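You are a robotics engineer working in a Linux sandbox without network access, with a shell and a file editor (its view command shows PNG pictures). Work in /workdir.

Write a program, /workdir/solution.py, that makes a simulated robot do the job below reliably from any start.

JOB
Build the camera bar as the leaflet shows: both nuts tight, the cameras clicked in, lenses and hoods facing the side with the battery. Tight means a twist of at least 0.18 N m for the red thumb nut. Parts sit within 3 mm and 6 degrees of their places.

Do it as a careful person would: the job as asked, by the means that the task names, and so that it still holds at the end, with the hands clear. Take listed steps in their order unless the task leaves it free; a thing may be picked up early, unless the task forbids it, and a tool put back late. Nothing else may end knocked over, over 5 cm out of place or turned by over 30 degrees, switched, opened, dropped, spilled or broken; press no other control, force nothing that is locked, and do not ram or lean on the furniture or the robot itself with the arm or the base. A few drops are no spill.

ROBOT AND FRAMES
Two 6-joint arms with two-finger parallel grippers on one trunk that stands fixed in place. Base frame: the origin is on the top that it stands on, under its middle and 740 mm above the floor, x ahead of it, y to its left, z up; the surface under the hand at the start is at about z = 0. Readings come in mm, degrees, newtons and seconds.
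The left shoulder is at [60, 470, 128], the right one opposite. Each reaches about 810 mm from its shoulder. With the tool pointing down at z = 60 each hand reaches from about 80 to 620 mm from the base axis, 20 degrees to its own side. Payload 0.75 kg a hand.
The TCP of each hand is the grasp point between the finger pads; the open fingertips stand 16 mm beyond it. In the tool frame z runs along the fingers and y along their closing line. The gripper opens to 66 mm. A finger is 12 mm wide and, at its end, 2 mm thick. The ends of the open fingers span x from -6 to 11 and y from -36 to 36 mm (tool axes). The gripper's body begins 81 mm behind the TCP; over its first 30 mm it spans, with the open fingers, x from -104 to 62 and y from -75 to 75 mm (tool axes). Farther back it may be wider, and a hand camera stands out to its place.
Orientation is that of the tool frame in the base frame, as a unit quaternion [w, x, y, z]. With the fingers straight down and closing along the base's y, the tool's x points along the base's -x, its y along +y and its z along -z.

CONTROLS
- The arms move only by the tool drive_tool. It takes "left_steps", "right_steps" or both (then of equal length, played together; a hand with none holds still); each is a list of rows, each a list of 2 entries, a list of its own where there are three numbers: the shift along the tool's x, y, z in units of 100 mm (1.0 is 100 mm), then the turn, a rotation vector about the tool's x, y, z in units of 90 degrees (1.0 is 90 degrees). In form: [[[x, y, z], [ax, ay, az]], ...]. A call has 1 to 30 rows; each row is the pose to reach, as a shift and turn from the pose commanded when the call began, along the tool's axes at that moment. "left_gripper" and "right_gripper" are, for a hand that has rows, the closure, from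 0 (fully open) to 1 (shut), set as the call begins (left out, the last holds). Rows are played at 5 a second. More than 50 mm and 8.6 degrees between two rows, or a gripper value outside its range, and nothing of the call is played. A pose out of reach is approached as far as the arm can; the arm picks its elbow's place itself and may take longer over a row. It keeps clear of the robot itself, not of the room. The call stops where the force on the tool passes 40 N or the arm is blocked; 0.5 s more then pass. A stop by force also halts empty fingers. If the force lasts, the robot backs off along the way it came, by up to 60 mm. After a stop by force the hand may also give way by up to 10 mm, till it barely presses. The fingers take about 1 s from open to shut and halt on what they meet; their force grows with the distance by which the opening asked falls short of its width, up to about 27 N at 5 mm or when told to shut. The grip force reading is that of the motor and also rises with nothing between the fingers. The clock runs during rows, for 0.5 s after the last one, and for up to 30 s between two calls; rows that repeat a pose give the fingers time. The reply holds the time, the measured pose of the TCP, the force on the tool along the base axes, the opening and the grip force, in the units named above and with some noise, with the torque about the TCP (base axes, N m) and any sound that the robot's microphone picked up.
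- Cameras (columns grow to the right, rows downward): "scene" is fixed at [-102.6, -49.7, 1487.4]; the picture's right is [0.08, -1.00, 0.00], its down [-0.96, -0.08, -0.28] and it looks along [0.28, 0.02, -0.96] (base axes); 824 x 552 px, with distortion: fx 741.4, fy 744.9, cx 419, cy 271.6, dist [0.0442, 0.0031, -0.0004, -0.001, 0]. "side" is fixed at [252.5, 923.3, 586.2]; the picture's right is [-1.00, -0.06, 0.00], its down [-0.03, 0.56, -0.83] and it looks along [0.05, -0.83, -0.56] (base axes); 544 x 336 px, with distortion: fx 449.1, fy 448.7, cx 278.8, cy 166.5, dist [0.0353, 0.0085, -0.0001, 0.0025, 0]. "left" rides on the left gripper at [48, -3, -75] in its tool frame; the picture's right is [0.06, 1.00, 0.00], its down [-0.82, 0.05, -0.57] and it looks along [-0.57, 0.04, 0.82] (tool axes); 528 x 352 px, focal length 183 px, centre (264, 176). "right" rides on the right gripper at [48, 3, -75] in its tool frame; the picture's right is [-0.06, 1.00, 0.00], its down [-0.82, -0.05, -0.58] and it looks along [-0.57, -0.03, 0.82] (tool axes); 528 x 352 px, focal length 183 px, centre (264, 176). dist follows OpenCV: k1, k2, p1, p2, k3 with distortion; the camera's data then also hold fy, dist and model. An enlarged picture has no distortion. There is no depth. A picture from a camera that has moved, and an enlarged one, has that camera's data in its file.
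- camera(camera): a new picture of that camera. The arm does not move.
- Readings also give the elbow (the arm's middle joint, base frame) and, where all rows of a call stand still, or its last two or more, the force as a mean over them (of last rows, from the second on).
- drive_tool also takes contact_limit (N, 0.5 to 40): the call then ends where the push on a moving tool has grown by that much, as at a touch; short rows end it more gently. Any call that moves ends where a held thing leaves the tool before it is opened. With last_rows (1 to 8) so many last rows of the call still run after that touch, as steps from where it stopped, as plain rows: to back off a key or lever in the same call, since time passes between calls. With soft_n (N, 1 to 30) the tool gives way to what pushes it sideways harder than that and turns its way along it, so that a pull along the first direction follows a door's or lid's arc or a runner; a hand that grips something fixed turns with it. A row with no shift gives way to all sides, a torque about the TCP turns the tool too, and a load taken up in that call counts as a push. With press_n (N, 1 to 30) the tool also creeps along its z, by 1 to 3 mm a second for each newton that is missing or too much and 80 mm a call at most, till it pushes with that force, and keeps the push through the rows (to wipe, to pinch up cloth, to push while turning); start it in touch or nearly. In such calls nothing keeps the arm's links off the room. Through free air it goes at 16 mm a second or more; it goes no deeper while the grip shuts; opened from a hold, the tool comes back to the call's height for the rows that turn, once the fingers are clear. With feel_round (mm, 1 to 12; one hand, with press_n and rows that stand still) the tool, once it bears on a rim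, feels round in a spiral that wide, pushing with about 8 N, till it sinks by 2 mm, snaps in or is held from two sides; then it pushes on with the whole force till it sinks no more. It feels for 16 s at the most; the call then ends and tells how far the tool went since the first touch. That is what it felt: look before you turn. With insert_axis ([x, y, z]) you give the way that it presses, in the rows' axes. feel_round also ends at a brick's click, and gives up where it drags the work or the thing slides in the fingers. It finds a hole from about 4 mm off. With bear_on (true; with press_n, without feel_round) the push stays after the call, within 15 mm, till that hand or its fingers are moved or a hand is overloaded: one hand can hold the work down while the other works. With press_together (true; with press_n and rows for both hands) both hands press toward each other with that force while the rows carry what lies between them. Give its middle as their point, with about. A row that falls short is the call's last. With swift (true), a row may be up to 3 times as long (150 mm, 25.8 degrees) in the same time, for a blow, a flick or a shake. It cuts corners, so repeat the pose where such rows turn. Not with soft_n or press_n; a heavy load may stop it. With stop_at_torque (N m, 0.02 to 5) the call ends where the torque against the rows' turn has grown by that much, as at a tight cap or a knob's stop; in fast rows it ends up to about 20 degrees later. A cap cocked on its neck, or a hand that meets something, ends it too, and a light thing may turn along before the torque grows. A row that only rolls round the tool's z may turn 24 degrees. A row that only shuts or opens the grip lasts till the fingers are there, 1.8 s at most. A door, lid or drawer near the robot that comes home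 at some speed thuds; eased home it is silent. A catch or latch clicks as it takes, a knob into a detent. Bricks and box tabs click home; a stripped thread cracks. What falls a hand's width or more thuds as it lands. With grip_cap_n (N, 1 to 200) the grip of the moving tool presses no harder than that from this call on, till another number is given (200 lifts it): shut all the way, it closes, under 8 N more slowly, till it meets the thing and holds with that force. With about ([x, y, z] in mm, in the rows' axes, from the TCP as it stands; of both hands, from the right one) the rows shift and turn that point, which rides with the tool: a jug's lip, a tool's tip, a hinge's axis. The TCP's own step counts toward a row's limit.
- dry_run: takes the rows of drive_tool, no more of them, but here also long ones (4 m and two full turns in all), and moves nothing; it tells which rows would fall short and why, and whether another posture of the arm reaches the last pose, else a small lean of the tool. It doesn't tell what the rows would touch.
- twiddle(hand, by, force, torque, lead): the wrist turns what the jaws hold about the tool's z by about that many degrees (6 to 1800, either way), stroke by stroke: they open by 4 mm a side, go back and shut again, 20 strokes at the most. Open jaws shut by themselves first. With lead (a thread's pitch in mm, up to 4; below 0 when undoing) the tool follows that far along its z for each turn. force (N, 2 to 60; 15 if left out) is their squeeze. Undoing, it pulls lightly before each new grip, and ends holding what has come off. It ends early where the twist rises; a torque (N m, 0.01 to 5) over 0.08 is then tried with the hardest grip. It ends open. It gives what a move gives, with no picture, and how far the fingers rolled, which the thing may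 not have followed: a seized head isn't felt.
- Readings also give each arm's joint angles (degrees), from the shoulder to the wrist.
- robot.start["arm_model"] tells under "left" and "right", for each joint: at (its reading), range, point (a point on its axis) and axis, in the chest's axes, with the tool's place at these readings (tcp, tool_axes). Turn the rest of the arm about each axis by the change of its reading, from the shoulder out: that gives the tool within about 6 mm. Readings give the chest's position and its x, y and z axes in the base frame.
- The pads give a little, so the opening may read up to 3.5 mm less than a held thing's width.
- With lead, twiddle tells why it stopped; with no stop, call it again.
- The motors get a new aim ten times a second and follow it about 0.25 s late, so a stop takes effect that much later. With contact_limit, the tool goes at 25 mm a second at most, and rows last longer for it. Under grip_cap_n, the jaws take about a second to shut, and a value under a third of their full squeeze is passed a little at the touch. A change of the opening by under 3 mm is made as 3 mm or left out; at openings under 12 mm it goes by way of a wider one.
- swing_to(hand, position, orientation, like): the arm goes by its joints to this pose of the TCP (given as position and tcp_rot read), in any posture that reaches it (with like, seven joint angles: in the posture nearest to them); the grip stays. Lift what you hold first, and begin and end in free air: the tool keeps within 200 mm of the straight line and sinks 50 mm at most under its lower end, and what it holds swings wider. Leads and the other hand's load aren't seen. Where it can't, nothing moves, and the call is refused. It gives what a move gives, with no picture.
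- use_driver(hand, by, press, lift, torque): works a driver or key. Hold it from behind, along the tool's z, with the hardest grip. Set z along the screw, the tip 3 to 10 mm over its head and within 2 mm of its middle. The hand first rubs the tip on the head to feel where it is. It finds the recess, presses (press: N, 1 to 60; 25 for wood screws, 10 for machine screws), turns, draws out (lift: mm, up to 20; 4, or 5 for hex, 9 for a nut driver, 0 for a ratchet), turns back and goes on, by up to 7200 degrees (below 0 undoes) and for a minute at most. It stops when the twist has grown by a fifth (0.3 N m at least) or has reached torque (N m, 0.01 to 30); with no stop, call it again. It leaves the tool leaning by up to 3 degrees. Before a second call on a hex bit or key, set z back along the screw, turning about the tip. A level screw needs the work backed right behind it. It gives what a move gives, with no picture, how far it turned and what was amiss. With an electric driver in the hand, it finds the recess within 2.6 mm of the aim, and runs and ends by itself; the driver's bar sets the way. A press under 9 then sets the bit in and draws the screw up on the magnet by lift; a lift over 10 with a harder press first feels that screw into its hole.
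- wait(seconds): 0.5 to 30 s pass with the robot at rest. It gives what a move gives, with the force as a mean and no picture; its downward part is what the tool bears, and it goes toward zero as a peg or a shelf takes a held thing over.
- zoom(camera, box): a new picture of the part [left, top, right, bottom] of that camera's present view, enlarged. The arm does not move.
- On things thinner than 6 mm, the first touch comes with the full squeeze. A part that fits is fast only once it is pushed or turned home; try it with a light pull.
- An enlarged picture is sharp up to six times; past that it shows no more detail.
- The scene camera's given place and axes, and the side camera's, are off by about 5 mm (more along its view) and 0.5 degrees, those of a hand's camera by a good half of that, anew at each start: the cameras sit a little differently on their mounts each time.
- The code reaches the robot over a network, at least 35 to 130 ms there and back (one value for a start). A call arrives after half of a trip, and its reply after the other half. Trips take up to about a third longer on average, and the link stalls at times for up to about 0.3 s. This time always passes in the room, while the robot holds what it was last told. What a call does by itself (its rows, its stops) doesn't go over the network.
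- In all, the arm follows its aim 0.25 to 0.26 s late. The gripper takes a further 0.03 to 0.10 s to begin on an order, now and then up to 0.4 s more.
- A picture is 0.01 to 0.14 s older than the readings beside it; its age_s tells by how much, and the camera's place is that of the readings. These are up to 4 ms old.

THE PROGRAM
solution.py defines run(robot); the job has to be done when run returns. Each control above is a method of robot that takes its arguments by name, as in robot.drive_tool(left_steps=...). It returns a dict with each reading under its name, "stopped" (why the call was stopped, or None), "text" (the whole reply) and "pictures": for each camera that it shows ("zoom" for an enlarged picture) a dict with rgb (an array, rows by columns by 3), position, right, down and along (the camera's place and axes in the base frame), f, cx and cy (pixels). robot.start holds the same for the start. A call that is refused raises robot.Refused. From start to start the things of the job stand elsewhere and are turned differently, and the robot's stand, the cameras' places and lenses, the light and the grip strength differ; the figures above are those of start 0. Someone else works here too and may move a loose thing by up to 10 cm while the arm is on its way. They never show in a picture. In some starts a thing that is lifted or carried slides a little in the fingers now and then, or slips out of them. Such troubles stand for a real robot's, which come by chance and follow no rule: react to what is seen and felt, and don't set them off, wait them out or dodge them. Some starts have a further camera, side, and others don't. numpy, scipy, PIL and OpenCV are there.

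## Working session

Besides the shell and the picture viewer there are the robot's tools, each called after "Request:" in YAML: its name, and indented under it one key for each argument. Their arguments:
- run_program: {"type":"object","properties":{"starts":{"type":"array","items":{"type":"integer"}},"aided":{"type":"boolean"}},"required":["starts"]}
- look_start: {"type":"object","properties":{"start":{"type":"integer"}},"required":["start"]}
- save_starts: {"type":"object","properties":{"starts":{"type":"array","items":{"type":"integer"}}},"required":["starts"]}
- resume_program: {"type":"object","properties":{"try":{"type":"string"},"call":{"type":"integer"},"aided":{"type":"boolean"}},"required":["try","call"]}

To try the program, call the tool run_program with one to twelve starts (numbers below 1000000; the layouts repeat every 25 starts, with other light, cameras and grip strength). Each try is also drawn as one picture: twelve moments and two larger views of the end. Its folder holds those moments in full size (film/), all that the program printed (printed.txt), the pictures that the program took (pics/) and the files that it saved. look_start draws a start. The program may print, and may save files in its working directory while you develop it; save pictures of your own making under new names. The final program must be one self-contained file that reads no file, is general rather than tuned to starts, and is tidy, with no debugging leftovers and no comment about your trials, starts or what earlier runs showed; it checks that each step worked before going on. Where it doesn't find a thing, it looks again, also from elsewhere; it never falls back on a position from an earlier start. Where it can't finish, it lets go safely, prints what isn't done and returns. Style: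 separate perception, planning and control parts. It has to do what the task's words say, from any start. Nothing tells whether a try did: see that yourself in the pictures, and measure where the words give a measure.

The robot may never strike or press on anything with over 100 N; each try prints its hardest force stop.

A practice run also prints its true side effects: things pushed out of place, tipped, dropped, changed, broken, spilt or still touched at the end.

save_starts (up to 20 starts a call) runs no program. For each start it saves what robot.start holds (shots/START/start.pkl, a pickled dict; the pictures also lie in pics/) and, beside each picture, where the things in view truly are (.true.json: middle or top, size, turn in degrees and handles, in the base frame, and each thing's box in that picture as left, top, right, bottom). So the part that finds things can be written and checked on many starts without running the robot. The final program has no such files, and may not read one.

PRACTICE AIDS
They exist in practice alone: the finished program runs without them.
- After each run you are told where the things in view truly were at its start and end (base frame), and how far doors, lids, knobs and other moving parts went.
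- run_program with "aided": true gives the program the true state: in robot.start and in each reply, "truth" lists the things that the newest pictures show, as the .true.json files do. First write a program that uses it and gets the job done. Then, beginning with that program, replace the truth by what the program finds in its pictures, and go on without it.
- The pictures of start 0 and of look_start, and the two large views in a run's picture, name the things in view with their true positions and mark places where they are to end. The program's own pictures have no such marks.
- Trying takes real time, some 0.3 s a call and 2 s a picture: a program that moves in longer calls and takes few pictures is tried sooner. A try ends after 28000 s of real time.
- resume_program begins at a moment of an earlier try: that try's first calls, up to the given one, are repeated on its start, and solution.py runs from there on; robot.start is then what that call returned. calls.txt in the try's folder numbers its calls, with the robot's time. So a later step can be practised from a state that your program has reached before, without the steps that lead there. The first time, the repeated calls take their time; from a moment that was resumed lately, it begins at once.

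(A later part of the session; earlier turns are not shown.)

```bash
cd /workdir; cat src/n_skills.py
```

```text
# ======================================================================================
# CONTROL: taking, carrying and fitting parts
# ======================================================================================

class Handler:
    """Brings a part into a hand in such a way that it can be built in; intent is the hand and pose last made for."""

    def __init__(self, world, mover, scout):
        self.world, self.mover, self.scout, self.arms = world, mover, scout, mover.arms
        self.intent = None

    def plan(self, step, thing, near=None):
        held = next(((arm.hand, arm.grasp) for arm in self.arms.values() if arm.thing is thing), None)
        planner = GraspPlanner(self.world, thing, self.mover.parked_bodies(), held)
        goal = Station(planner, self.world.place_of(step) @ step.entry, step.depth + 10, Fitter.BACK, step.lean, 2.0,
                       self.world.gate_of(step))
        transfer = planner.plan(goal, False, near)
        if transfer is None or transfer.cost > 5:
            transfer = planner.plan(goal, True, near)
        log("  plan", thing.kind.name, thing.middle, describe(transfer))  # DEV
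        return transfer

    def choose(self, step):
        """The part to be built in next, with its first carry: one that is held or badly seated, or else the easiest."""
        things, place = self.world.loose(step.kind), apply(self.world.place_of(step), step.kind.middle)
        things = ([thing for thing in things if any(arm.thing is thing for arm in self.arms.values())]
                  or [thing for thing in things if np.linalg.norm(thing.middle - place) < 35] or things)
        plans = [(thing, self.plan(step, thing)) for thing in things]
        plans = [(thing, transfer) for thing, transfer in plans if transfer]
        if not plans:
            raise Mishap(f"no {step.kind.name} can be taken")
        return min(plans, key=lambda plan: plan[1].cost)

    def fetch(self, step):
        """Tells the arm that holds a part for the step, and the pose at which it can let the part go."""
        thing, transfer = self.choose(step)
        for _ in range(8):
            slid = transfer.start is None
            if not slid:
                transfer = self.approach(step, thing, transfer)
                slid = self.pick(self.arms[transfer.hand], thing, transfer)
            arm, unsure = self.arms[transfer.hand], len(thing.options) > 1
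            if unsure:
                self.scout.show(arm)
            if unsure or slid:
                transfer = self.plan(step, thing)
                if transfer is None:
                    raise Mishap(f"the {thing.kind.name} cannot be set down as it is held")
            if transfer.last:
                return arm, transfer.end
            self.set_down(arm, transfer.end)
            transfer = self.plan(step, thing)
            if transfer is None:
                break
        raise Mishap(f"the {thing.kind.name} cannot be turned as it is needed")

    def approach(self, step, thing, transfer):
        """Takes the open hand over a thing and plans anew with what its camera shows, till the plan stands."""
        for _ in range(5):
            arm, tool = self.arms[transfer.hand], transfer.start @ transfer.grasp.pose
            self.intent = arm.hand, tool
            self.mover.park(self.mover.other(arm))
            router = self.mover.router(arm, transfer.grasp.opening)
            line = arm.kinematics.solve(np.array([tool @ shift(z=-back) for back in (42, 56, 70, 84)]))
            free = np.cumprod(np.r_[True, ((arm.kinematics.room(line) > 1) & (router.clearance(line) > 6))[1:]])
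            if not self.mover.go(arm, line[free.sum() - 1], transfer.grasp.opening):
                raise Mishap(f"there is no way to the {thing.kind.name}")
            self.scout.inspect(arm, thing)
            transfer = self.plan(step, thing, self.intent)
            if transfer is None:
                break
            if transfer.hand == arm.hand and np.less(gap_between(tool, transfer.start @ transfer.grasp.pose), (12, 12)).all():
                return transfer
        raise Mishap(f"the {thing.kind.name} cannot be taken as it lies")

    def pick(self, arm, thing, transfer):
        """Takes and lifts a thing; tells whether it sits in the hand otherwise than planned."""
        grasp, thing.pose = transfer.grasp, transfer.start
        self.move(arm, thing.pose @ grasp.pose @ shift(z=-42), pace=20, opening=grasp.opening)
        before = thing.pose
        self.scout.inspect(arm, thing)
        if gap_between(before, thing.pose)[1] > 45:
            raise Mishap(f"the {thing.kind.name} is not as it was")
        tool = thing.pose @ grasp.pose
        self.move(arm, tool @ shift(z=-30), tool @ shift(z=-1))
        arm.settle(tool, PINCH, 1.3, 1.0, 2)
        width = arm.grip(0.0)
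        log("  grip", width, grasp.width, twist_between(tool, arm.pose))  # DEV
        if not -4.5 < width - grasp.width < 2.5:
            raise Mishap(f"the fingers did not shut on the {thing.kind.name}")
        arm.thing, arm.grasp = thing, Grasp(inverse(thing.pose) @ arm.pose, grasp.width)
        arm.grasp.pose[:3, 3] -= arm.grasp.pose[:3, 1] * (arm.grasp.pose[:3, 1] @ (arm.grasp.pose - grasp.pose)[:3, 3])
        self.move(arm, shift(z=Station.RISE) @ arm.pose, pace=9)
        self.check_grip(arm)
        self.scout.check_held(arm)
        return not np.less(gap_between(grasp.pose, arm.grasp.pose), (3, 5)).all()

    @staticmethod
    def check_grip(arm):
        if not arm.holds:
            raise Mishap(f"the {arm.thing.kind.name} has slipped out of the hand")

    @staticmethod
    def move(arm, *targets, **options):
        stopped = arm.line(*targets, **options)
        if stopped:
            raise Mishap(f"the {arm.hand} hand was stopped ({stopped})")

    def carry(self, arm, pose, rise):
        """Takes the held thing to so many mm over a pose."""
        self.intent = arm.hand, pose @ arm.grasp.pose
        if not self.mover.go(arm, arm.kinematics.solve(shift(z=rise) @ pose @ arm.grasp.pose)):
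            raise Mishap(f"there is no way for the {arm.thing.kind.name}")
        self.check_grip(arm)

    def set_down(self, arm, pose):
        thing = arm.thing
        self.carry(arm, pose, Station.RISE)
        self.scout.check_held(arm)
        tool = pose @ arm.grasp.pose
        self.move(arm, shift(z=6) @ tool)
        self.move(arm, shift(z=-1.5) @ tool, pace=5)
        thing.level = apply(pose, thing.kind.middle)[2] - thing.kind.height(pose) / 2
        self.let_go(arm)
        self.draw_back(arm, 42)
        self.scout.inspect(arm, thing)

    @staticmethod
    def let_go(arm):
        arm.thing.pose = arm.pose @ inverse(arm.grasp.pose)
        opening, arm.thing, arm.grasp = arm.grasp.opening, None, None
        arm.grip(opening)

    def draw_back(self, arm, distance):
        self.move(arm, arm.pose @ shift(z=-distance))
        arm.sync()

    def back_off(self, arm):
        """After a mishap, takes a hand clear of what it has met; it keeps what it still holds."""
        if arm.thing:
            arm.grip(0.0)
            if arm.holds:
                arm.thing.pose = arm.pose @ inverse(arm.grasp.pose)
            else:
                self.world.things.remove(arm.thing)
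                arm.thing, arm.grasp = None, None
        elif arm.value("finger_force") > 5:
            arm.grip(arm.opening + 10)
        if arm.pose[2, 3] < 320:
            ways = [shift(z=36) @ arm.pose, arm.pose @ shift(z=-40)][::1 if arm.thing else -1]
            joints = arm.kinematics.solve(np.array(ways))
            router = self.mover.router(arm)
            good = (arm.kinematics.room(joints) > -2) & (router.clearance(joints) > min(router.clearance(arm.joints), 3.0) - 1)
            if good.any():
                arm.line(ways[good.argmax()], pace=9)
        arm.sync()


class Fitter:
    """Puts a held part in its place, and makes it fast there."""

    TIGHT, BACK = 0.34, 34.0

    def __init__(self, world, scout, handler):
        self.world, self.scout, self.handler, self.mover = world, scout, handler, handler.mover

    def fit(self, arm, step, end):
        thing, clicks = arm.thing, arm.link.clicks
        self.handler.carry(arm, self.world.gate_of(step) @ end, step.depth + 10)
        checkpoint("over " + step.kind.name, (arm, step))  # DEV
        if step.gate:
            self.pass_gate(arm, step)
        self.insert(arm, step)
        if step.kind is CAMERA and arm.link.clicks == clicks:
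            arm.press(16, 24, 30)
        clicked = step.kind is CAMERA and arm.link.clicks > clicks
        held = arm.pose
        self.handler.let_go(arm)
        if clicked:
            thing.pose, step.thing, step.fast = self.world.place_of(step), thing, True
        self.lay_flat(arm, step.kind, held)
        self.handler.draw_back(arm, self.BACK)
        if step.gate:
            self.handler.move(arm, self.world.gate_of(step) @ arm.pose, pace=6)
        if not clicked:
            self.check_seat(arm, step, thing)

    def pass_gate(self, arm, step):
        """Lines the hand up in front of the place, and takes it in slowly."""
        for _ in range(2):
            tool = shift(z=step.depth + 8) @ self.scout.take_aim(arm, step)
            arm.settle(self.world.gate_of(step) @ tool, -80 * Z)
        log("  gate", self.mover.router(arm).clearance(arm.kinematics.solve(np.array([tool, shift(z=-20) @ tool]))))  # DEV
        self.handler.move(arm, tool, pace=6)

    def lay_flat(self, arm, kind, held):
        """Nudges a part that was tipped forward in the hand at the pose held, so that it sinks into its pocket."""
        along, back = self.world.foot.pose[:3, :2].T
        if kind is RECORDER:
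            self.handler.move(arm, shift(*-7 * back) @ held, held, pace=4, free=False)
        if kind is BATTERY:
            swung = nudged(held @ shift(z=-85), np.r_[0, 0, 0, 7.5 * along]) @ shift(z=85)
            self.handler.move(arm, swung, pace=4, free=False)
            arm.grip(58.0)

    def check_seat(self, arm, step, thing):
        """Takes a part that has been let go for built in, if it sits as it should."""
        off = self.scout.find_at_place(arm, step, thing)
        aside = 2.2 if step.kind is HOOD else 3.5
        if np.hypot(*off[:2]) > aside or off[2] > step.proud + 4.5 or (np.abs(off[3:]) > 5.5).any():
            raise Mishap(f"the {step.kind.name} does not sit right")
        play = np.clip(off * (1, 1, 0, 0, 0, 1), -1.5, 1.5)
        thing.pose = thing.kind.alike(self.world.place_of(step), thing.pose) @ nudged(shift(z=step.proud), play)
        step.thing, step.fast = thing, not step.proud

    def make_fast(self, step):
        if step.kind is NUT:
            self.tighten(step)
        else:
            self.click_in(step)
        step.thing.pose, step.fast = shift(z=-step.proud) @ step.thing.pose, True

    def line_up(self, arm, step):
        """Holds the part over its place, in line with it; tells the tool's pose that seats it."""
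        for _ in range(4):
            tool = self.scout.take_aim(arm, step)
            point = apply(inverse(arm.grasp.pose), (0, 0, 0))
            miss = np.hypot(*(apply(tool, point) - apply(arm.pose, point))[:2])
            turned = gap_between(tool, arm.pose)[1]
            log("  line up", miss, turned)  # DEV
            if miss < 2.5 and turned < 2:
                break
            self.handler.move(arm, shift(z=step.depth + 10) @ tool)
        return tool

    def enter(self, arm, step):
        """Lowers the part till it goes in; where it lands on a rim instead, it is lifted and tried a little aside.

        Tells the tool's pose that seats the part.
        """
        for _ in range(3):
            tool, hole = self.line_up(arm, step), HoleSearch()
            point = apply(inverse(arm.grasp.pose), (0, 0, 0))
            for _ in range(7):
                aim = shift(*hole.likeliest()) @ tool
                self.handler.move(arm, shift(z=step.depth + 5) @ aim, pace=7)
                arm.settle(shift(z=step.depth + 4.5) @ aim, point)
                for deep in (4, 7):
                    self.handler.move(arm, shift(z=step.depth - deep) @ aim, pace=4, free=False)
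                    landed = apply(arm.pose, point) - apply(tool, point)
                    log("  landed", hole.likeliest(), landed - step.depth * Z, arm.force)  # DEV
                    if landed[2] < step.depth - 3:
                        return shift(*landed[:2]) @ tool
                hole.rule_out(landed[:2])
            self.handler.move(arm, shift(z=step.depth + 10) @ tool, pace=7)
        raise Mishap(f"the {step.kind.name} does not go in")

    def insert(self, arm, step):
        """Lowers the part into its place, square with the foot, and sees that it is down."""
        seat = self.enter(arm, step) @ inverse(arm.grasp.pose)
        if step.snug:
            seat = self.world.place_of(step) @ shift(y=-step.snug) @ step.entry
            self.handler.move(arm, shift(z=step.depth - 4) @ seat @ arm.grasp.pose, pace=4, free=False)
        if step.kind in (CRADLE, CAMERA, HOOD):
            seat = frame(step.kind.alike(self.world.foot.pose @ step.place, seat)[:3, :3], seat[:3, 3])
        self.handler.move(arm, shift(z={NUT: 4, BATTERY: 0}.get(step.kind, -4)) @ seat @ arm.grasp.pose, pace=5, free=False)
        for last in (False, True):
            miss = twist_between(self.scout.take_aim(arm, step) @ inverse(arm.grasp.pose), arm.thing.pose)
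            log("  down", miss, arm.force)  # DEV
            if miss[2] < step.proud + 4.5:
                return
            if not last:
                arm.press(12)
        raise Mishap(f"the {step.kind.name} does not go down")

    def click_in(self, step):
        """Presses a camera home with the tips of the shut fingers."""
        camera = step.thing
        holds = [shift(z=CAMERA.size[2]) @ turn(2, yaw) @ turn(1, 180 + lean) @ shift(z=-16)
                 for lean in (0, 10, 20, 30) for yaw in range(0, 360, 30)]
        tools = camera.pose @ np.array(holds)
        for arm in self.mover.nearest_first(camera.middle):
            router = Router(arm.kinematics, gripper_boxes(0.0), self.world.obstacles(camera))
            joints = arm.kinematics.solve(np.array([shift(z=40) @ tools, shift(z=-5) @ tools]))
            good = np.flatnonzero(((arm.kinematics.room(joints) > 4) & (router.clearance(joints) > 4)).all(axis=0))
            if len(good) and self.mover.go(arm, joints[0, good[0]], 40.0):
                self.scout.find_build(self.scout.site_views(arm, step))
                clicks, tool = arm.link.clicks, camera.pose @ holds[good[0]]
                self.handler.move(arm, shift(z=15) @ tool, opening=0.0)
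                self.handler.move(arm, tool, pace=5, free=False)
                arm.press(18, 26, 30)
                self.handler.draw_back(arm, 30)
                if arm.link.clicks > clicks:
                    return
        raise Mishap("the camera does not click in")

    def plan_stroke(self, step, opening):
        """The arm that is to turn a nut, and the joint angles along its stroke."""
        place, plans = shift(*step.thing.pose[:2, 3], self.world.place_of(step)[2, 3]), []
        for arm in self.mover.nearest_first(place[:3, 3]):
            obstacles = Boxes.join(self.world.obstacles(step.thing), self.mover.parked_bodies()[arm.hand])
            plans.append((arm, nut_stroke(Router(arm.kinematics, gripper_boxes(opening), obstacles), place)))
        return max(plans, key=lambda plan: min(len(plan[1]), 24))

    def tighten(self, step):
        """Runs a nut down its stud, stroke by stroke, and pulls it tight."""
        opening = 36.0
        arm, stroke = self.plan_stroke(step, opening)
        log("  stroke", arm.hand, len(stroke))  # DEV
        if len(stroke) < 4 or not self.mover.go(arm, arm.kinematics.solve(arm.kinematics.forward(stroke[0]) @ shift(z=-30)), opening):
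            raise Mishap("there is no way to the nut")
        before = self.world.place_of(step)
        self.scout.find_build(self.scout.site_views(arm, step))
        stroke = arm.kinematics.solve(shift(*(self.world.place_of(step) - before)[:3, 3]) @ arm.kinematics.forward(stroke))
        self.handler.move(arm, arm.kinematics.forward(stroke[0]), pace=7)
        for _ in range(360 // len(stroke)):
            self.grip_nut(arm, stroke[0])
            snug = arm.follow([stroke[1:] - stroke[0] + arm.joints], 48.0, free=False, stop_at_torque=0.12)
            log("  turned", arm.value("width"), twist_between(arm.kinematics.forward(stroke[0]), arm.pose), snug)  # DEV
            self.wind_back(arm, stroke, len(stroke) // 2 - 1 if snug else 0, opening)
            if snug:
                self.grip_nut(arm, stroke[len(stroke) // 2 - 1])
                if self.pull_tight(arm):
                    arm.grip(opening)
                    self.handler.move(arm, arm.pose @ shift(z=-30))
                    return
                self.wind_back(arm, stroke, 0, opening)
        raise Mishap("the nut does not get tight")

    @staticmethod
    def grip_nut(arm, joints):
        arm.settle(arm.kinematics.forward(joints), PINCH, 1.0, 1.8, 3)
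        arm.rest()
        if abs(arm.grip(0.0) - 24) > 3.5:
            raise Mishap("the fingers did not shut on the nut")

    @staticmethod
    def wind_back(arm, stroke, index, opening):
        """Opens the fingers and takes them back along a stroke to one of its poses."""
        arm.grip(opening)
        here = int(Router.stride(stroke, arm.joints).argmin())
        way = stroke[np.linspace(here, index, abs(here - index) + 1).astype(int)] - stroke[here] + arm.joints
        if arm.follow([way], 60.0):
            raise Mishap("the hand met something beside the nut")

    def pull_tight(self, arm):
        """Rolls the hand on in small steps; tells whether the twist has become enough."""
        twists = [0.0]
        for _ in range(14):
            arm.play([arm.aim @ turn(2, 3)] * 3)
            twists.append(-arm.pose[:3, 2] @ arm.value("ft_torque"))
            if np.mean(twists[-2:]) > self.TIGHT:
                break
        log("  twists", np.array(twists))  # DEV
        return np.mean(twists[-2:]) > self.TIGHT
```

```bash
cd /workdir; cat src/c_vision.py src/d_calibration.py
```

```text
# ======================================================================================
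# PERCEPTION: pictures and the edges in them
# ======================================================================================

class View:
    """One picture without distortion, with the camera's pose as it is read and as it is believed."""

    def __init__(self, picture):
        rgb = np.ascontiguousarray(picture["rgb"])
        self.focal = np.array([picture["f"], picture.get("fy", picture["f"])], float)
        self.centre = np.array([picture["cx"], picture["cy"]], float) - 0.5
        if np.any(picture.get("dist", 0)):
            matrix = np.array([[self.focal[0], 0, self.centre[0]], [0, self.focal[1], self.centre[1]], [0, 0, 1]])
            rgb = cv2.undistort(rgb, matrix, np.array(picture["dist"], float))
        self.image = cv2.GaussianBlur(rgb.astype(np.float32), (0, 0), 0.6)
        self.size = np.array(rgb.shape[1::-1])
        axes = np.column_stack([picture["right"], picture["down"], picture["along"]])
        self.read = frame(Rotation.from_matrix(axes).as_matrix(), picture["position"])
        self.pose, self.blockers, self.camera, self.joints, self.tool = self.read, [], None, None, None

    def around(self, point, radius, pixel):
        """The part of the picture within a radius of a point, scaled so that a pixel is that many mm there."""
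        middle, depth = self.project(point)
        scale = min(depth / self.focal[0] / pixel, 1.5)
        part, half = copy.copy(self), int(radius * self.focal[0] * scale / depth)
        low = np.maximum(middle * scale - half, 0).round()
        part.size = np.maximum(np.minimum(middle * scale + half, self.size * scale) - low, 8).astype(int)
        part.focal, part.centre = self.focal * scale, self.centre * scale - low
        matrix = np.column_stack([np.eye(2) * scale, -low])
        part.image = cv2.warpAffine(self.image, matrix, tuple(part.size), borderMode=cv2.BORDER_REPLICATE)
        return part

    def silhouette(self, shape, pose, grow=0):
        """The mask of the pixels that a shape covers, grown or shrunk by some pixels."""
        mask = np.zeros(self.size[::-1], np.uint8)
        for corners in shape.corners:
            pixels, depth = self.project(apply(pose, corners))
            if depth.min() > 5:
                cv2.fillConvexPoly(mask, cv2.convexHull(np.clip(pixels, -2e4, 2e4).round().astype(np.int32)), 1)
        disc = cv2.getStructuringElement(cv2.MORPH_ELLIPSE, (2 * abs(grow) + 1,) * 2)
        return (cv2.dilate if grow > 0 else cv2.erode)(mask, disc) > 0

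    def project(self, points):
        local = apply(inverse(self.pose), points)
        depth = np.maximum(local[..., 2:], 1e-3)
        return local[..., :2] / depth * self.focal + self.centre, local[..., 2]

    def inside(self, pixels, margin=0):
        return np.all((pixels >= margin) & (pixels <= self.size - 1 - margin), axis=-1)

    def rays(self, pixels):
        flat = (np.asarray(pixels, float) - self.centre) / self.focal
        return np.concatenate([flat, np.ones_like(flat[..., :1])], axis=-1) @ self.pose[:3, :3].T

    def on_level(self, pixels, z):
        """Where the pixels' rays meet the level z."""
        rays, eye = self.rays(pixels), self.pose[:3, 3]
        return eye + rays * ((z - eye[2]) / rays[..., 2:])

    def hidden(self, points, others):
        """Which points are behind one of the (shape, pose) pairs or behind the view's own blockers."""
        hidden = np.zeros(len(points), bool)
        for shape, pose in itertools.chain(others, self.blockers):
            back = inverse(pose)
            hidden |= shape.hides(apply(back, self.pose[:3, 3]), apply(back, points))
        return hidden

    def sample(self, pixels, image=None):
        pixels = np.asarray(pixels, np.float32)
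        flat = pixels.reshape(-1, 2)
        padded = np.resize(flat, ((len(flat) // 1024 + 1) * 1024, 2)).reshape(-1, 1024, 2)
        image = self.image if image is None else image
        values = cv2.remap(image, padded, None, cv2.INTER_LINEAR, borderMode=cv2.BORDER_REPLICATE)
        return values.reshape((-1,) + image.shape[2:])[:len(flat)].reshape(pixels.shape[:-1] + image.shape[2:])


class Contour:
    """Short pieces of the edges that a view shows of a shape at a pose."""

    def __init__(self, view, shape, pose, others=(), spacing=11.0):
        table = shape.edges
        ends = [view.project(apply(pose, table[:, k:k + 3])) for k in (0, 3)]
        near = np.maximum(np.minimum(ends[0][1], ends[1][1]), 25.0)
        length = np.linalg.norm(table[:, 3:6] - table[:, :3], axis=1)
        span = np.minimum(np.linalg.norm(ends[1][0] - ends[0][0], axis=1), 2 * length * view.focal[0] / near)
        counts = np.clip(np.round(span / spacing), 1, 80).astype(int)
        index = np.repeat(np.arange(len(table)), counts)
        share = (np.concatenate([np.arange(n) for n in counts]) + 0.5) / counts[index]
        self.index, self.share = index, share
        eye = apply(inverse(pose), view.pose[:3, 3])
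        points, outward, weight = self.locate(table, eye)
        step = (table[index, 3:6] - table[index, :3]) / counts[index, None] * 0.4
        pixels, depth = view.project(apply(pose, points))
        keep = (weight > 0) & (depth > 20) & view.inside(pixels, 3)
        for offset in (-1, 1):
            probe = (points + 0.35 * outward + offset * step)[keep]
            keep[keep] = ~(shape.hides(eye, probe) | view.hidden(apply(pose, probe), others))
        half = (view.project(apply(pose, points + step))[0] - view.project(apply(pose, points - step))[0]) / 2
        size = np.linalg.norm(half, axis=1)
        keep &= size > 0.3
        self.index, self.share, self.points = index[keep], share[keep], points[keep]
        self.pixels, self.half = pixels[keep], half[keep]
        self.normal = unit(self.half[:, ::-1] * (1, -1))
        self.weight = weight[keep] * np.minimum(size[keep] / (0.4 * spacing), 1.0)
        self.offsets = self.strengths = None

    def locate(self, table, eye):
        """The pieces' middles as the eye sees them, the way out of the shape there, and their weights."""
        row = table[self.index]
        along = unit(row[:, 3:6] - row[:, :3])
        axis = row[:, :3] + self.share[:, None] * (row[:, 3:6] - row[:, :3])
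        n1, n2, radius = row[:, 6:9], row[:, 9:12], row[:, 12]
        sight = eye - axis
        rod = ~n1.any(axis=1)
        seen1, seen2 = (n1 * sight).sum(1) > radius, (n2 * sight).sum(1) > radius
        across = sight - along * (sight * along).sum(1, keepdims=True)
        side = unit(np.cross(along, across))
        side *= np.where(rod, np.where(np.arange(len(row)) % 2, 1, -1), np.sign((side * (n1 + n2)).sum(1)))[:, None]
        lean = np.clip(radius / np.maximum(np.linalg.norm(across, axis=1), 1e-6), 0, 0.9)[:, None]
        tangent = side * np.sqrt(1 - lean ** 2) + unit(across) * lean
        crease = (seen1 & seen2) | ((radius == 0) & ~rod)
        outward = np.where(crease[:, None], unit(n1 + n2), tangent)
        weight = row[:, 13] * (rod | seen1 | seen2) / np.where(crease, 1 + radius ** 2, 1)
        return axis + radius[:, None] * outward, outward, weight

    def search(self, view, reach, keep=3):
        """Finds the few strongest steps of colour across each piece, within reach pixels."""
        steps = np.arange(-reach - 1.5, reach + 1.6, 0.75)
        lines = self.pixels[:, None] + np.linspace(-1, 1, 5)[:, None] * self.half[:, None]
        profile = view.sample(lines[:, :, None] + steps[:, None] * self.normal[:, None, None]).mean(axis=1)
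        change = profile[:, 2:] - profile[:, :-2]
        grey = change.mean(axis=2, keepdims=True)
        slope = np.sqrt(grey[..., 0] ** 2 + 1.5 * ((change - grey) ** 2).sum(axis=2))
        before, here, after = slope[:, :-2], slope[:, 1:-1], slope[:, 2:]
        where = steps[2:-2] + 0.75 * 0.5 * (before - after) / np.minimum(before - 2 * here + after, -1e-6)
        contrast = here / (np.sqrt(profile[:, 2:-2].mean(axis=2) + 10.0) * 0.9)
        strength = np.where((here > before) & (here >= after), contrast ** 2 / (1 + contrast ** 2), 0.0)
        best = np.argsort(-strength, axis=1)[:, :keep]
        self.strengths = np.take_along_axis(strength, best, 1)
        self.offsets = np.where(self.strengths > 0, np.take_along_axis(where, best, 1), 1e3)
        return self

    def match(self, view, pose, blur):
        """How far each piece lies from its step in pixels, and how sure that match is (0 to 1)."""
        moved = ((view.project(apply(pose, self.points))[0] - self.pixels) * self.normal).sum(1)
        apart = self.offsets - moved[:, None]
        odds = self.strengths * np.exp(-0.5 * (apart / blur) ** 2)
        total = odds.sum(1)
        return (odds * apart).sum(1) / (total + 1e-12), total / (total + 0.12)

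    def rows(self, view, pose, pivot):
        """How the pieces move across their edges, in pixels, with a twist of the shape about the pivot."""
        world = apply(pose, self.points)
        local = apply(inverse(view.pose), world)
        scaled = self.normal * view.focal / local[:, 2:]
        gradient = np.column_stack([scaled, -(scaled * local[:, :2]).sum(1) / local[:, 2]]) @ view.pose[:3, :3].T
        return np.hstack([gradient, np.radians(np.cross(world - pivot, gradient))])


class EdgeMap:
    """How strong an edge of each of eight directions is near each pixel of an image."""

    def __init__(self, image, slack):
        image = cv2.GaussianBlur(image, (0, 0), 0.3 + 0.15 * slack)
        grey = image.mean(axis=2, keepdims=True)
        channels = np.concatenate([grey, 1.2 * (image - grey)], axis=2)
        scale = (1.0 + 0.15 * slack) / (np.sqrt(grey + 10.0) * 0.9 * 8 / 1.5)
        gx, gy = (cv2.Sobel(channels, cv2.CV_32F, *order) * scale for order in ((1, 0), (0, 1)))
        xx, xy, yy = (cv2.GaussianBlur((a * b).sum(axis=2), (0, 0), 0.8) for a, b in ((gx, gx), (gx, gy), (gy, gy)))
        disc = cv2.getStructuringElement(cv2.MORPH_ELLIPSE, (2 * int(slack) + 1,) * 2)
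        layers = []
        for angle in np.arange(8) * np.pi / 8:
            c, s = np.cos(angle), np.sin(angle)
            across, along = c * c * xx + 2 * c * s * xy + s * s * yy, s * s * xx - 2 * c * s * xy + c * c * yy
            energy = np.maximum(across - 4 * along, 0)
            layer = cv2.GaussianBlur(cv2.dilate(energy / (0.6 + energy), disc), (0, 0), 0.3 + 0.4 * slack)
            layers.append(layer - 0.5 * cv2.blur(layer, (8 * int(slack) + 9,) * 2))
        self.layers = np.pad(np.stack(layers).astype(np.float32), ((0, 0), (1, 1), (1, 1)))

    def score(self, pixels, normals, weights):
        """The mean response of pieces at pixels (placings, pieces, 2) with these normals and weights."""
        layer = np.round(np.arctan2(normals[..., 1], normals[..., 0]) * 8 / np.pi).astype(int) % 8
        u = np.clip(np.round(pixels[..., 0]).astype(int) + 1, 0, self.layers.shape[2] - 1)
        v = np.clip(np.round(pixels[..., 1]).astype(int) + 1, 0, self.layers.shape[1] - 1)
        return self.layers[layer, v, u] @ weights / weights.sum()


def likely_poses(view, shape, pose, covariance, others=(), count=6, slack=3):
    """Tries many poses drawn from the covariance of a twist and returns the few that suit the edges best."""
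    contour = Contour(view, shape, pose, others)
    if len(contour.points) < 5:
        return [pose]
    random = np.random.default_rng(0)
    chosen = random.permutation(len(contour.points))[:140]
    values, vectors = np.linalg.eigh(covariance)
    draws = random.standard_normal((12000, 6)) * 1.3
    twists = draws @ (vectors * np.sqrt(np.maximum(values, 0))).T
    spins = Rotation.from_rotvec(twists[:, 3:], degrees=True).as_matrix()
    world = (contour.points[chosen] @ pose[:3, :3].T) @ spins.transpose(0, 2, 1) + (pose[:3, 3] + twists[:, :3])[:, None]
    pixels = view.project(world)[0]
    scores = EdgeMap(view.image, slack).score(pixels, contour.normal[chosen], contour.weight[chosen])
    found = []
    for k in np.argsort(-scores)[:400]:
        if all(np.abs(pixels[k] - pixels[j]).mean() > 0.7 * slack for j in found):
            found.append(k)
            if len(found) == count:
                break
    return [nudged(pose, twists[k]) for k in found]


class Fit:
    """The pose near a guess at which a shape's edges lie best on those in some views.

    score is the share of the edges that is found, seen their length in pieces, and information the
    inverse covariance of the pose's twist from the pictures alone.
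    """

    def __init__(self, views, shape, guess, doubt, others=(), reaches=(6, 4, 3, 2), start=None):
        self.pose, prior = guess if start is None else start, np.linalg.inv(doubt)
        for reach in reaches:
            contours = [(view, Contour(view, shape, self.pose, others).search(view, reach)) for view in views]
            for blur in reach * np.array([0.6, 0.45, 0.35, 0.3]):
                self.information, pull = np.eye(6) * 1e-6, -prior @ twist_between(guess, self.pose)
                for view, contour in contours:
                    apart, sure = contour.match(view, self.pose, blur)
                    rows = contour.rows(view, self.pose, self.pose[:3, 3])
                    weighted = rows.T * (sure * contour.weight / blur ** 2)
                    self.information, pull = self.information + weighted @ rows, pull + weighted @ apart
                self.pose = nudged(self.pose, np.linalg.solve(self.information + prior, pull))
        self.seen = sum(contour.weight.sum() for _, contour in contours)
        self.score = sum(c.match(view, self.pose, 0.7)[1] @ c.weight for view, c in contours) / (self.seen + 2.0)
        self.doubt = np.linalg.inv(self.information + prior)

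    @classmethod
    def anywhere(cls, view, shape, guess, doubt, others=(), count=6):
        """The best fit within the whole of the doubt, which may be many pixels wide."""
        starts = [guess] + likely_poses(view, shape, guess, doubt, others, count)
        return max((cls([view], shape, guess, doubt, others, (5, 3, 2), start) for start in starts),
                   key=lambda fit: fit.score)

    @classmethod
    def closely(cls, views, shape, guess, doubt, others=()):
        """The best fit in a wide view, the first one, refined with closer views."""
        rough = cls.anywhere(views[0], shape, guess, doubt, others)
        return cls(views, shape, guess, doubt, others, start=rough.pose)


def tints(image):
    """Redness, blueness and lightness on a logarithmic scale."""
    red, green, blue = np.moveaxis(np.log(image + 4.0), -1, 0)
    return np.stack([red - green, blue - green, (red + green + blue) / 3], axis=-1)


def shows(view, kind, fit):
    """Whether a fit is good enough to be a thing of its kind; a knurled nut is told by its colour instead."""
    if kind is not NUT:
        return fit.score > 0.5
    redness, body = tints(view.image)[..., 0], view.silhouette(kind.shape, fit.pose, -2)
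    for shape, pose in view.blockers:
        body &= ~view.silhouette(shape, pose)
    log("   red", (redness[body] > np.percentile(redness, 20) + 0.3).mean() if body.any() else None)  # DEV
    return fit.score > 0.2 and body.any() and (redness[body] > np.percentile(redness, 20) + 0.3).mean() > 0.75


def spots_in_view(kind, pose, view, others=()):
    """The pixels of those of a kind's spots that face the camera with nothing in their way."""
    points, normals = apply(pose, kind.spots[:, 0] + kind.spots[:, 1]), kind.spots[:, 1] @ pose[:3, :3].T
    pixels, depth = view.project(points)
    facing = (unit(view.pose[:3, 3] - points) * normals).sum(axis=1) > 0.3
    return pixels[facing & (depth > 0) & view.inside(pixels, 3) & ~view.hidden(points, others)]


def spot_votes(kind, pose, view, others=()):
    """For each lookalike, 1 if the view shows its spots, -1 if it shows the plain body there, else 0."""
    votes = np.zeros(len(kind.lookalikes))
    body = view.silhouette(kind.shape, pose, -1)
    if not len(kind.spots) or not body.any():
        return votes
    hue = np.r_[COLOURS[kind.colour][:2], 0.0]
    tone = (tints(cv2.GaussianBlur(view.image, (0, 0), 1.5)) @ (unit(hue) / 0.22 if hue.any() else Z / 0.9)).astype(np.float32)
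    seen = [view.sample(pixels, tone) if len(pixels) > 1 else np.zeros(0)
            for pixels in (spots_in_view(kind, pose @ alike, view, others) for alike in kind.lookalikes)]
    for k, tones in enumerate(seen):
        if len(tones):
            plain = np.percentile(tone[body], 70) if hue.any() else np.concatenate(seen).max()
            votes[k] = 1 if np.median(tones) < plain - 1 else -1
            log("   spots", kind.name, k, plain - tones)  # DEV
    return votes


def wall_votes(kind, pose, view):
    """For each lookalike of a hood, 1 if the view shows its back wall, -1 if it shows the background there, else 0."""
    redness, free = tints(cv2.GaussianBlur(view.image, (0, 0), 1.0))[..., 0], np.ones(view.size[::-1], bool)
    for shape, at in view.blockers:
        free &= ~view.silhouette(shape, at, 2)
    inner, outer = ([view.silhouette(kind.shape, pose @ alike, grow) for alike in kind.lookalikes] for grow in (-3, 3))
    votes = np.zeros(2)
    for k in (0, 1):
        wall, roof = inner[k] & ~outer[1 - k] & free, inner[0] & inner[1] & free
        beside = (cv2.dilate(wall.astype(np.uint8), np.ones((41, 41))) > 0) & ~outer[0] & ~outer[1] & free
        if min(wall.sum(), roof.sum(), beside.sum()) > 400:
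            own, body = (np.median(redness[part]) - np.median(redness[beside]) for part in (wall, roof))
            log("   wall", k, wall.sum(), own, body)  # DEV
            votes[k] = (body > 0.15) * (int(own > 0.7 * body) - int(own < 0.35 * body))
    return votes


def votes_in(view, kind, pose, others=()):
    """How well each of a kind's lookalikes suits a view."""
    return wall_votes(kind, pose, view) if kind is HOOD else spot_votes(kind, pose, view, others)

# ======================================================================================
# PERCEPTION: where the hands and the cameras truly are
# ======================================================================================

class Calibration:
    """Estimates the joints' offsets, the cameras' mounts and the arms' mounts from sightings of the foot.

    nominal holds the arms as the readings describe them, kinematics the arms where they truly stand.
    """

    SLICES = {"left": slice(0, 18), "right": slice(18, 36), "scene": slice(36, 42), "foot": slice(42, 45)}
    ARM_SPREAD = [1.0, 0.5, 0.5, 2.5, 2.5, 3.5] + [3.0, 3.0, 3.5, 0.35, 0.35, 0.35] + [3.0, 3.0, 2.0, 0.5, 0.5, 0.1]
    SPREAD = np.array(ARM_SPREAD * 2 + [5.0, 5.0, 10.0, 0.5, 0.5, 0.5] + [30.0, 30.0, 5.0])
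    JITTER = np.diag([0.25, 0.25, 0.3, 0.08, 0.08, 0.06]) ** 2

    def __init__(self, start):
        self.nominal, self.kinematics = ({hand: Kinematics(hand, start) for hand in HANDS} for _ in range(2))
        self.begin(np.eye(4))

    def begin(self, foot):
        self.values, self.covariance = np.zeros(len(self.SPREAD)), np.diag(self.SPREAD ** 2)
        self.foot_guess, self.sightings = FOOT.levelled(foot, 0.0), []

    def offsets(self, hand):
        return self.values[self.SLICES[hand]][:6]

    def camera(self, view, values=None):
        """Where a view's camera truly is."""
        own = (self.values if values is None else values)[self.SLICES[view.camera]]
        if view.camera == "scene":
            return nudged(view.read, own)
        arm = self.nominal[view.camera]
        true, read = arm.forward([view.joints + own[:6], view.joints])
        mount = nudged(arm.shoulder, own[12:]) @ inverse(arm.shoulder)
        return mount @ true @ inverse(read) @ view.read @ nudged(np.eye(4), own[6:12])

    def foot(self, values=None):
        x, y, yaw = (self.values if values is None else values)[self.SLICES["foot"]]
        return nudged(self.foot_guess, np.array([x, y, 0, 0, 0, yaw]))

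    def _seen(self, view, values):
        return view.read @ inverse(self.camera(view, values)) @ self.foot(values)

    def _jacobian(self, view):
        here = self._seen(view, self.values)
        jacobian = np.zeros((6, len(self.values)))
        for k in itertools.chain(*(range(s.start, s.stop) for s in (self.SLICES[view.camera], self.SLICES["foot"]))):
            moved = self.values.copy()
            moved[k] += 0.01
            jacobian[:, k] = twist_between(here, self._seen(view, moved)) / 0.01
        return here, jacobian

    def foot_doubt(self, view):
        """The covariance of the twist by which the foot may seem to be off in this view."""
        jacobian = self._jacobian(view)[1]
        return jacobian @ self.covariance @ jacobian.T + 4 * self.JITTER

    def add(self, view, foot, information):
        """Takes in the pose at which the view shows the foot, with the information matrix of its twist."""
        weight = np.linalg.inv(np.linalg.inv(information) + self.JITTER)
        self.sightings.append((view, view.read @ inverse(view.pose) @ foot, weight))
        for _ in range(4):
            normal, pull = np.diag(self.SPREAD ** -2), -self.values / self.SPREAD ** 2
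            for seen_in, seen, weight in self.sightings:
                expected, jacobian = self._jacobian(seen_in)
                miss = twist_between(expected, seen)
                trust = weight / (1 + miss @ weight @ miss / 40)
                normal, pull = normal + jacobian.T @ trust @ jacobian, pull + jacobian.T @ trust @ miss
            self.covariance = np.linalg.inv(normal)
            self.values = self.values + self.covariance @ pull

        for hand in HANDS:
            self.kinematics[hand].shoulder = nudged(self.nominal[hand].shoulder, self.values[self.SLICES[hand]][12:])
```

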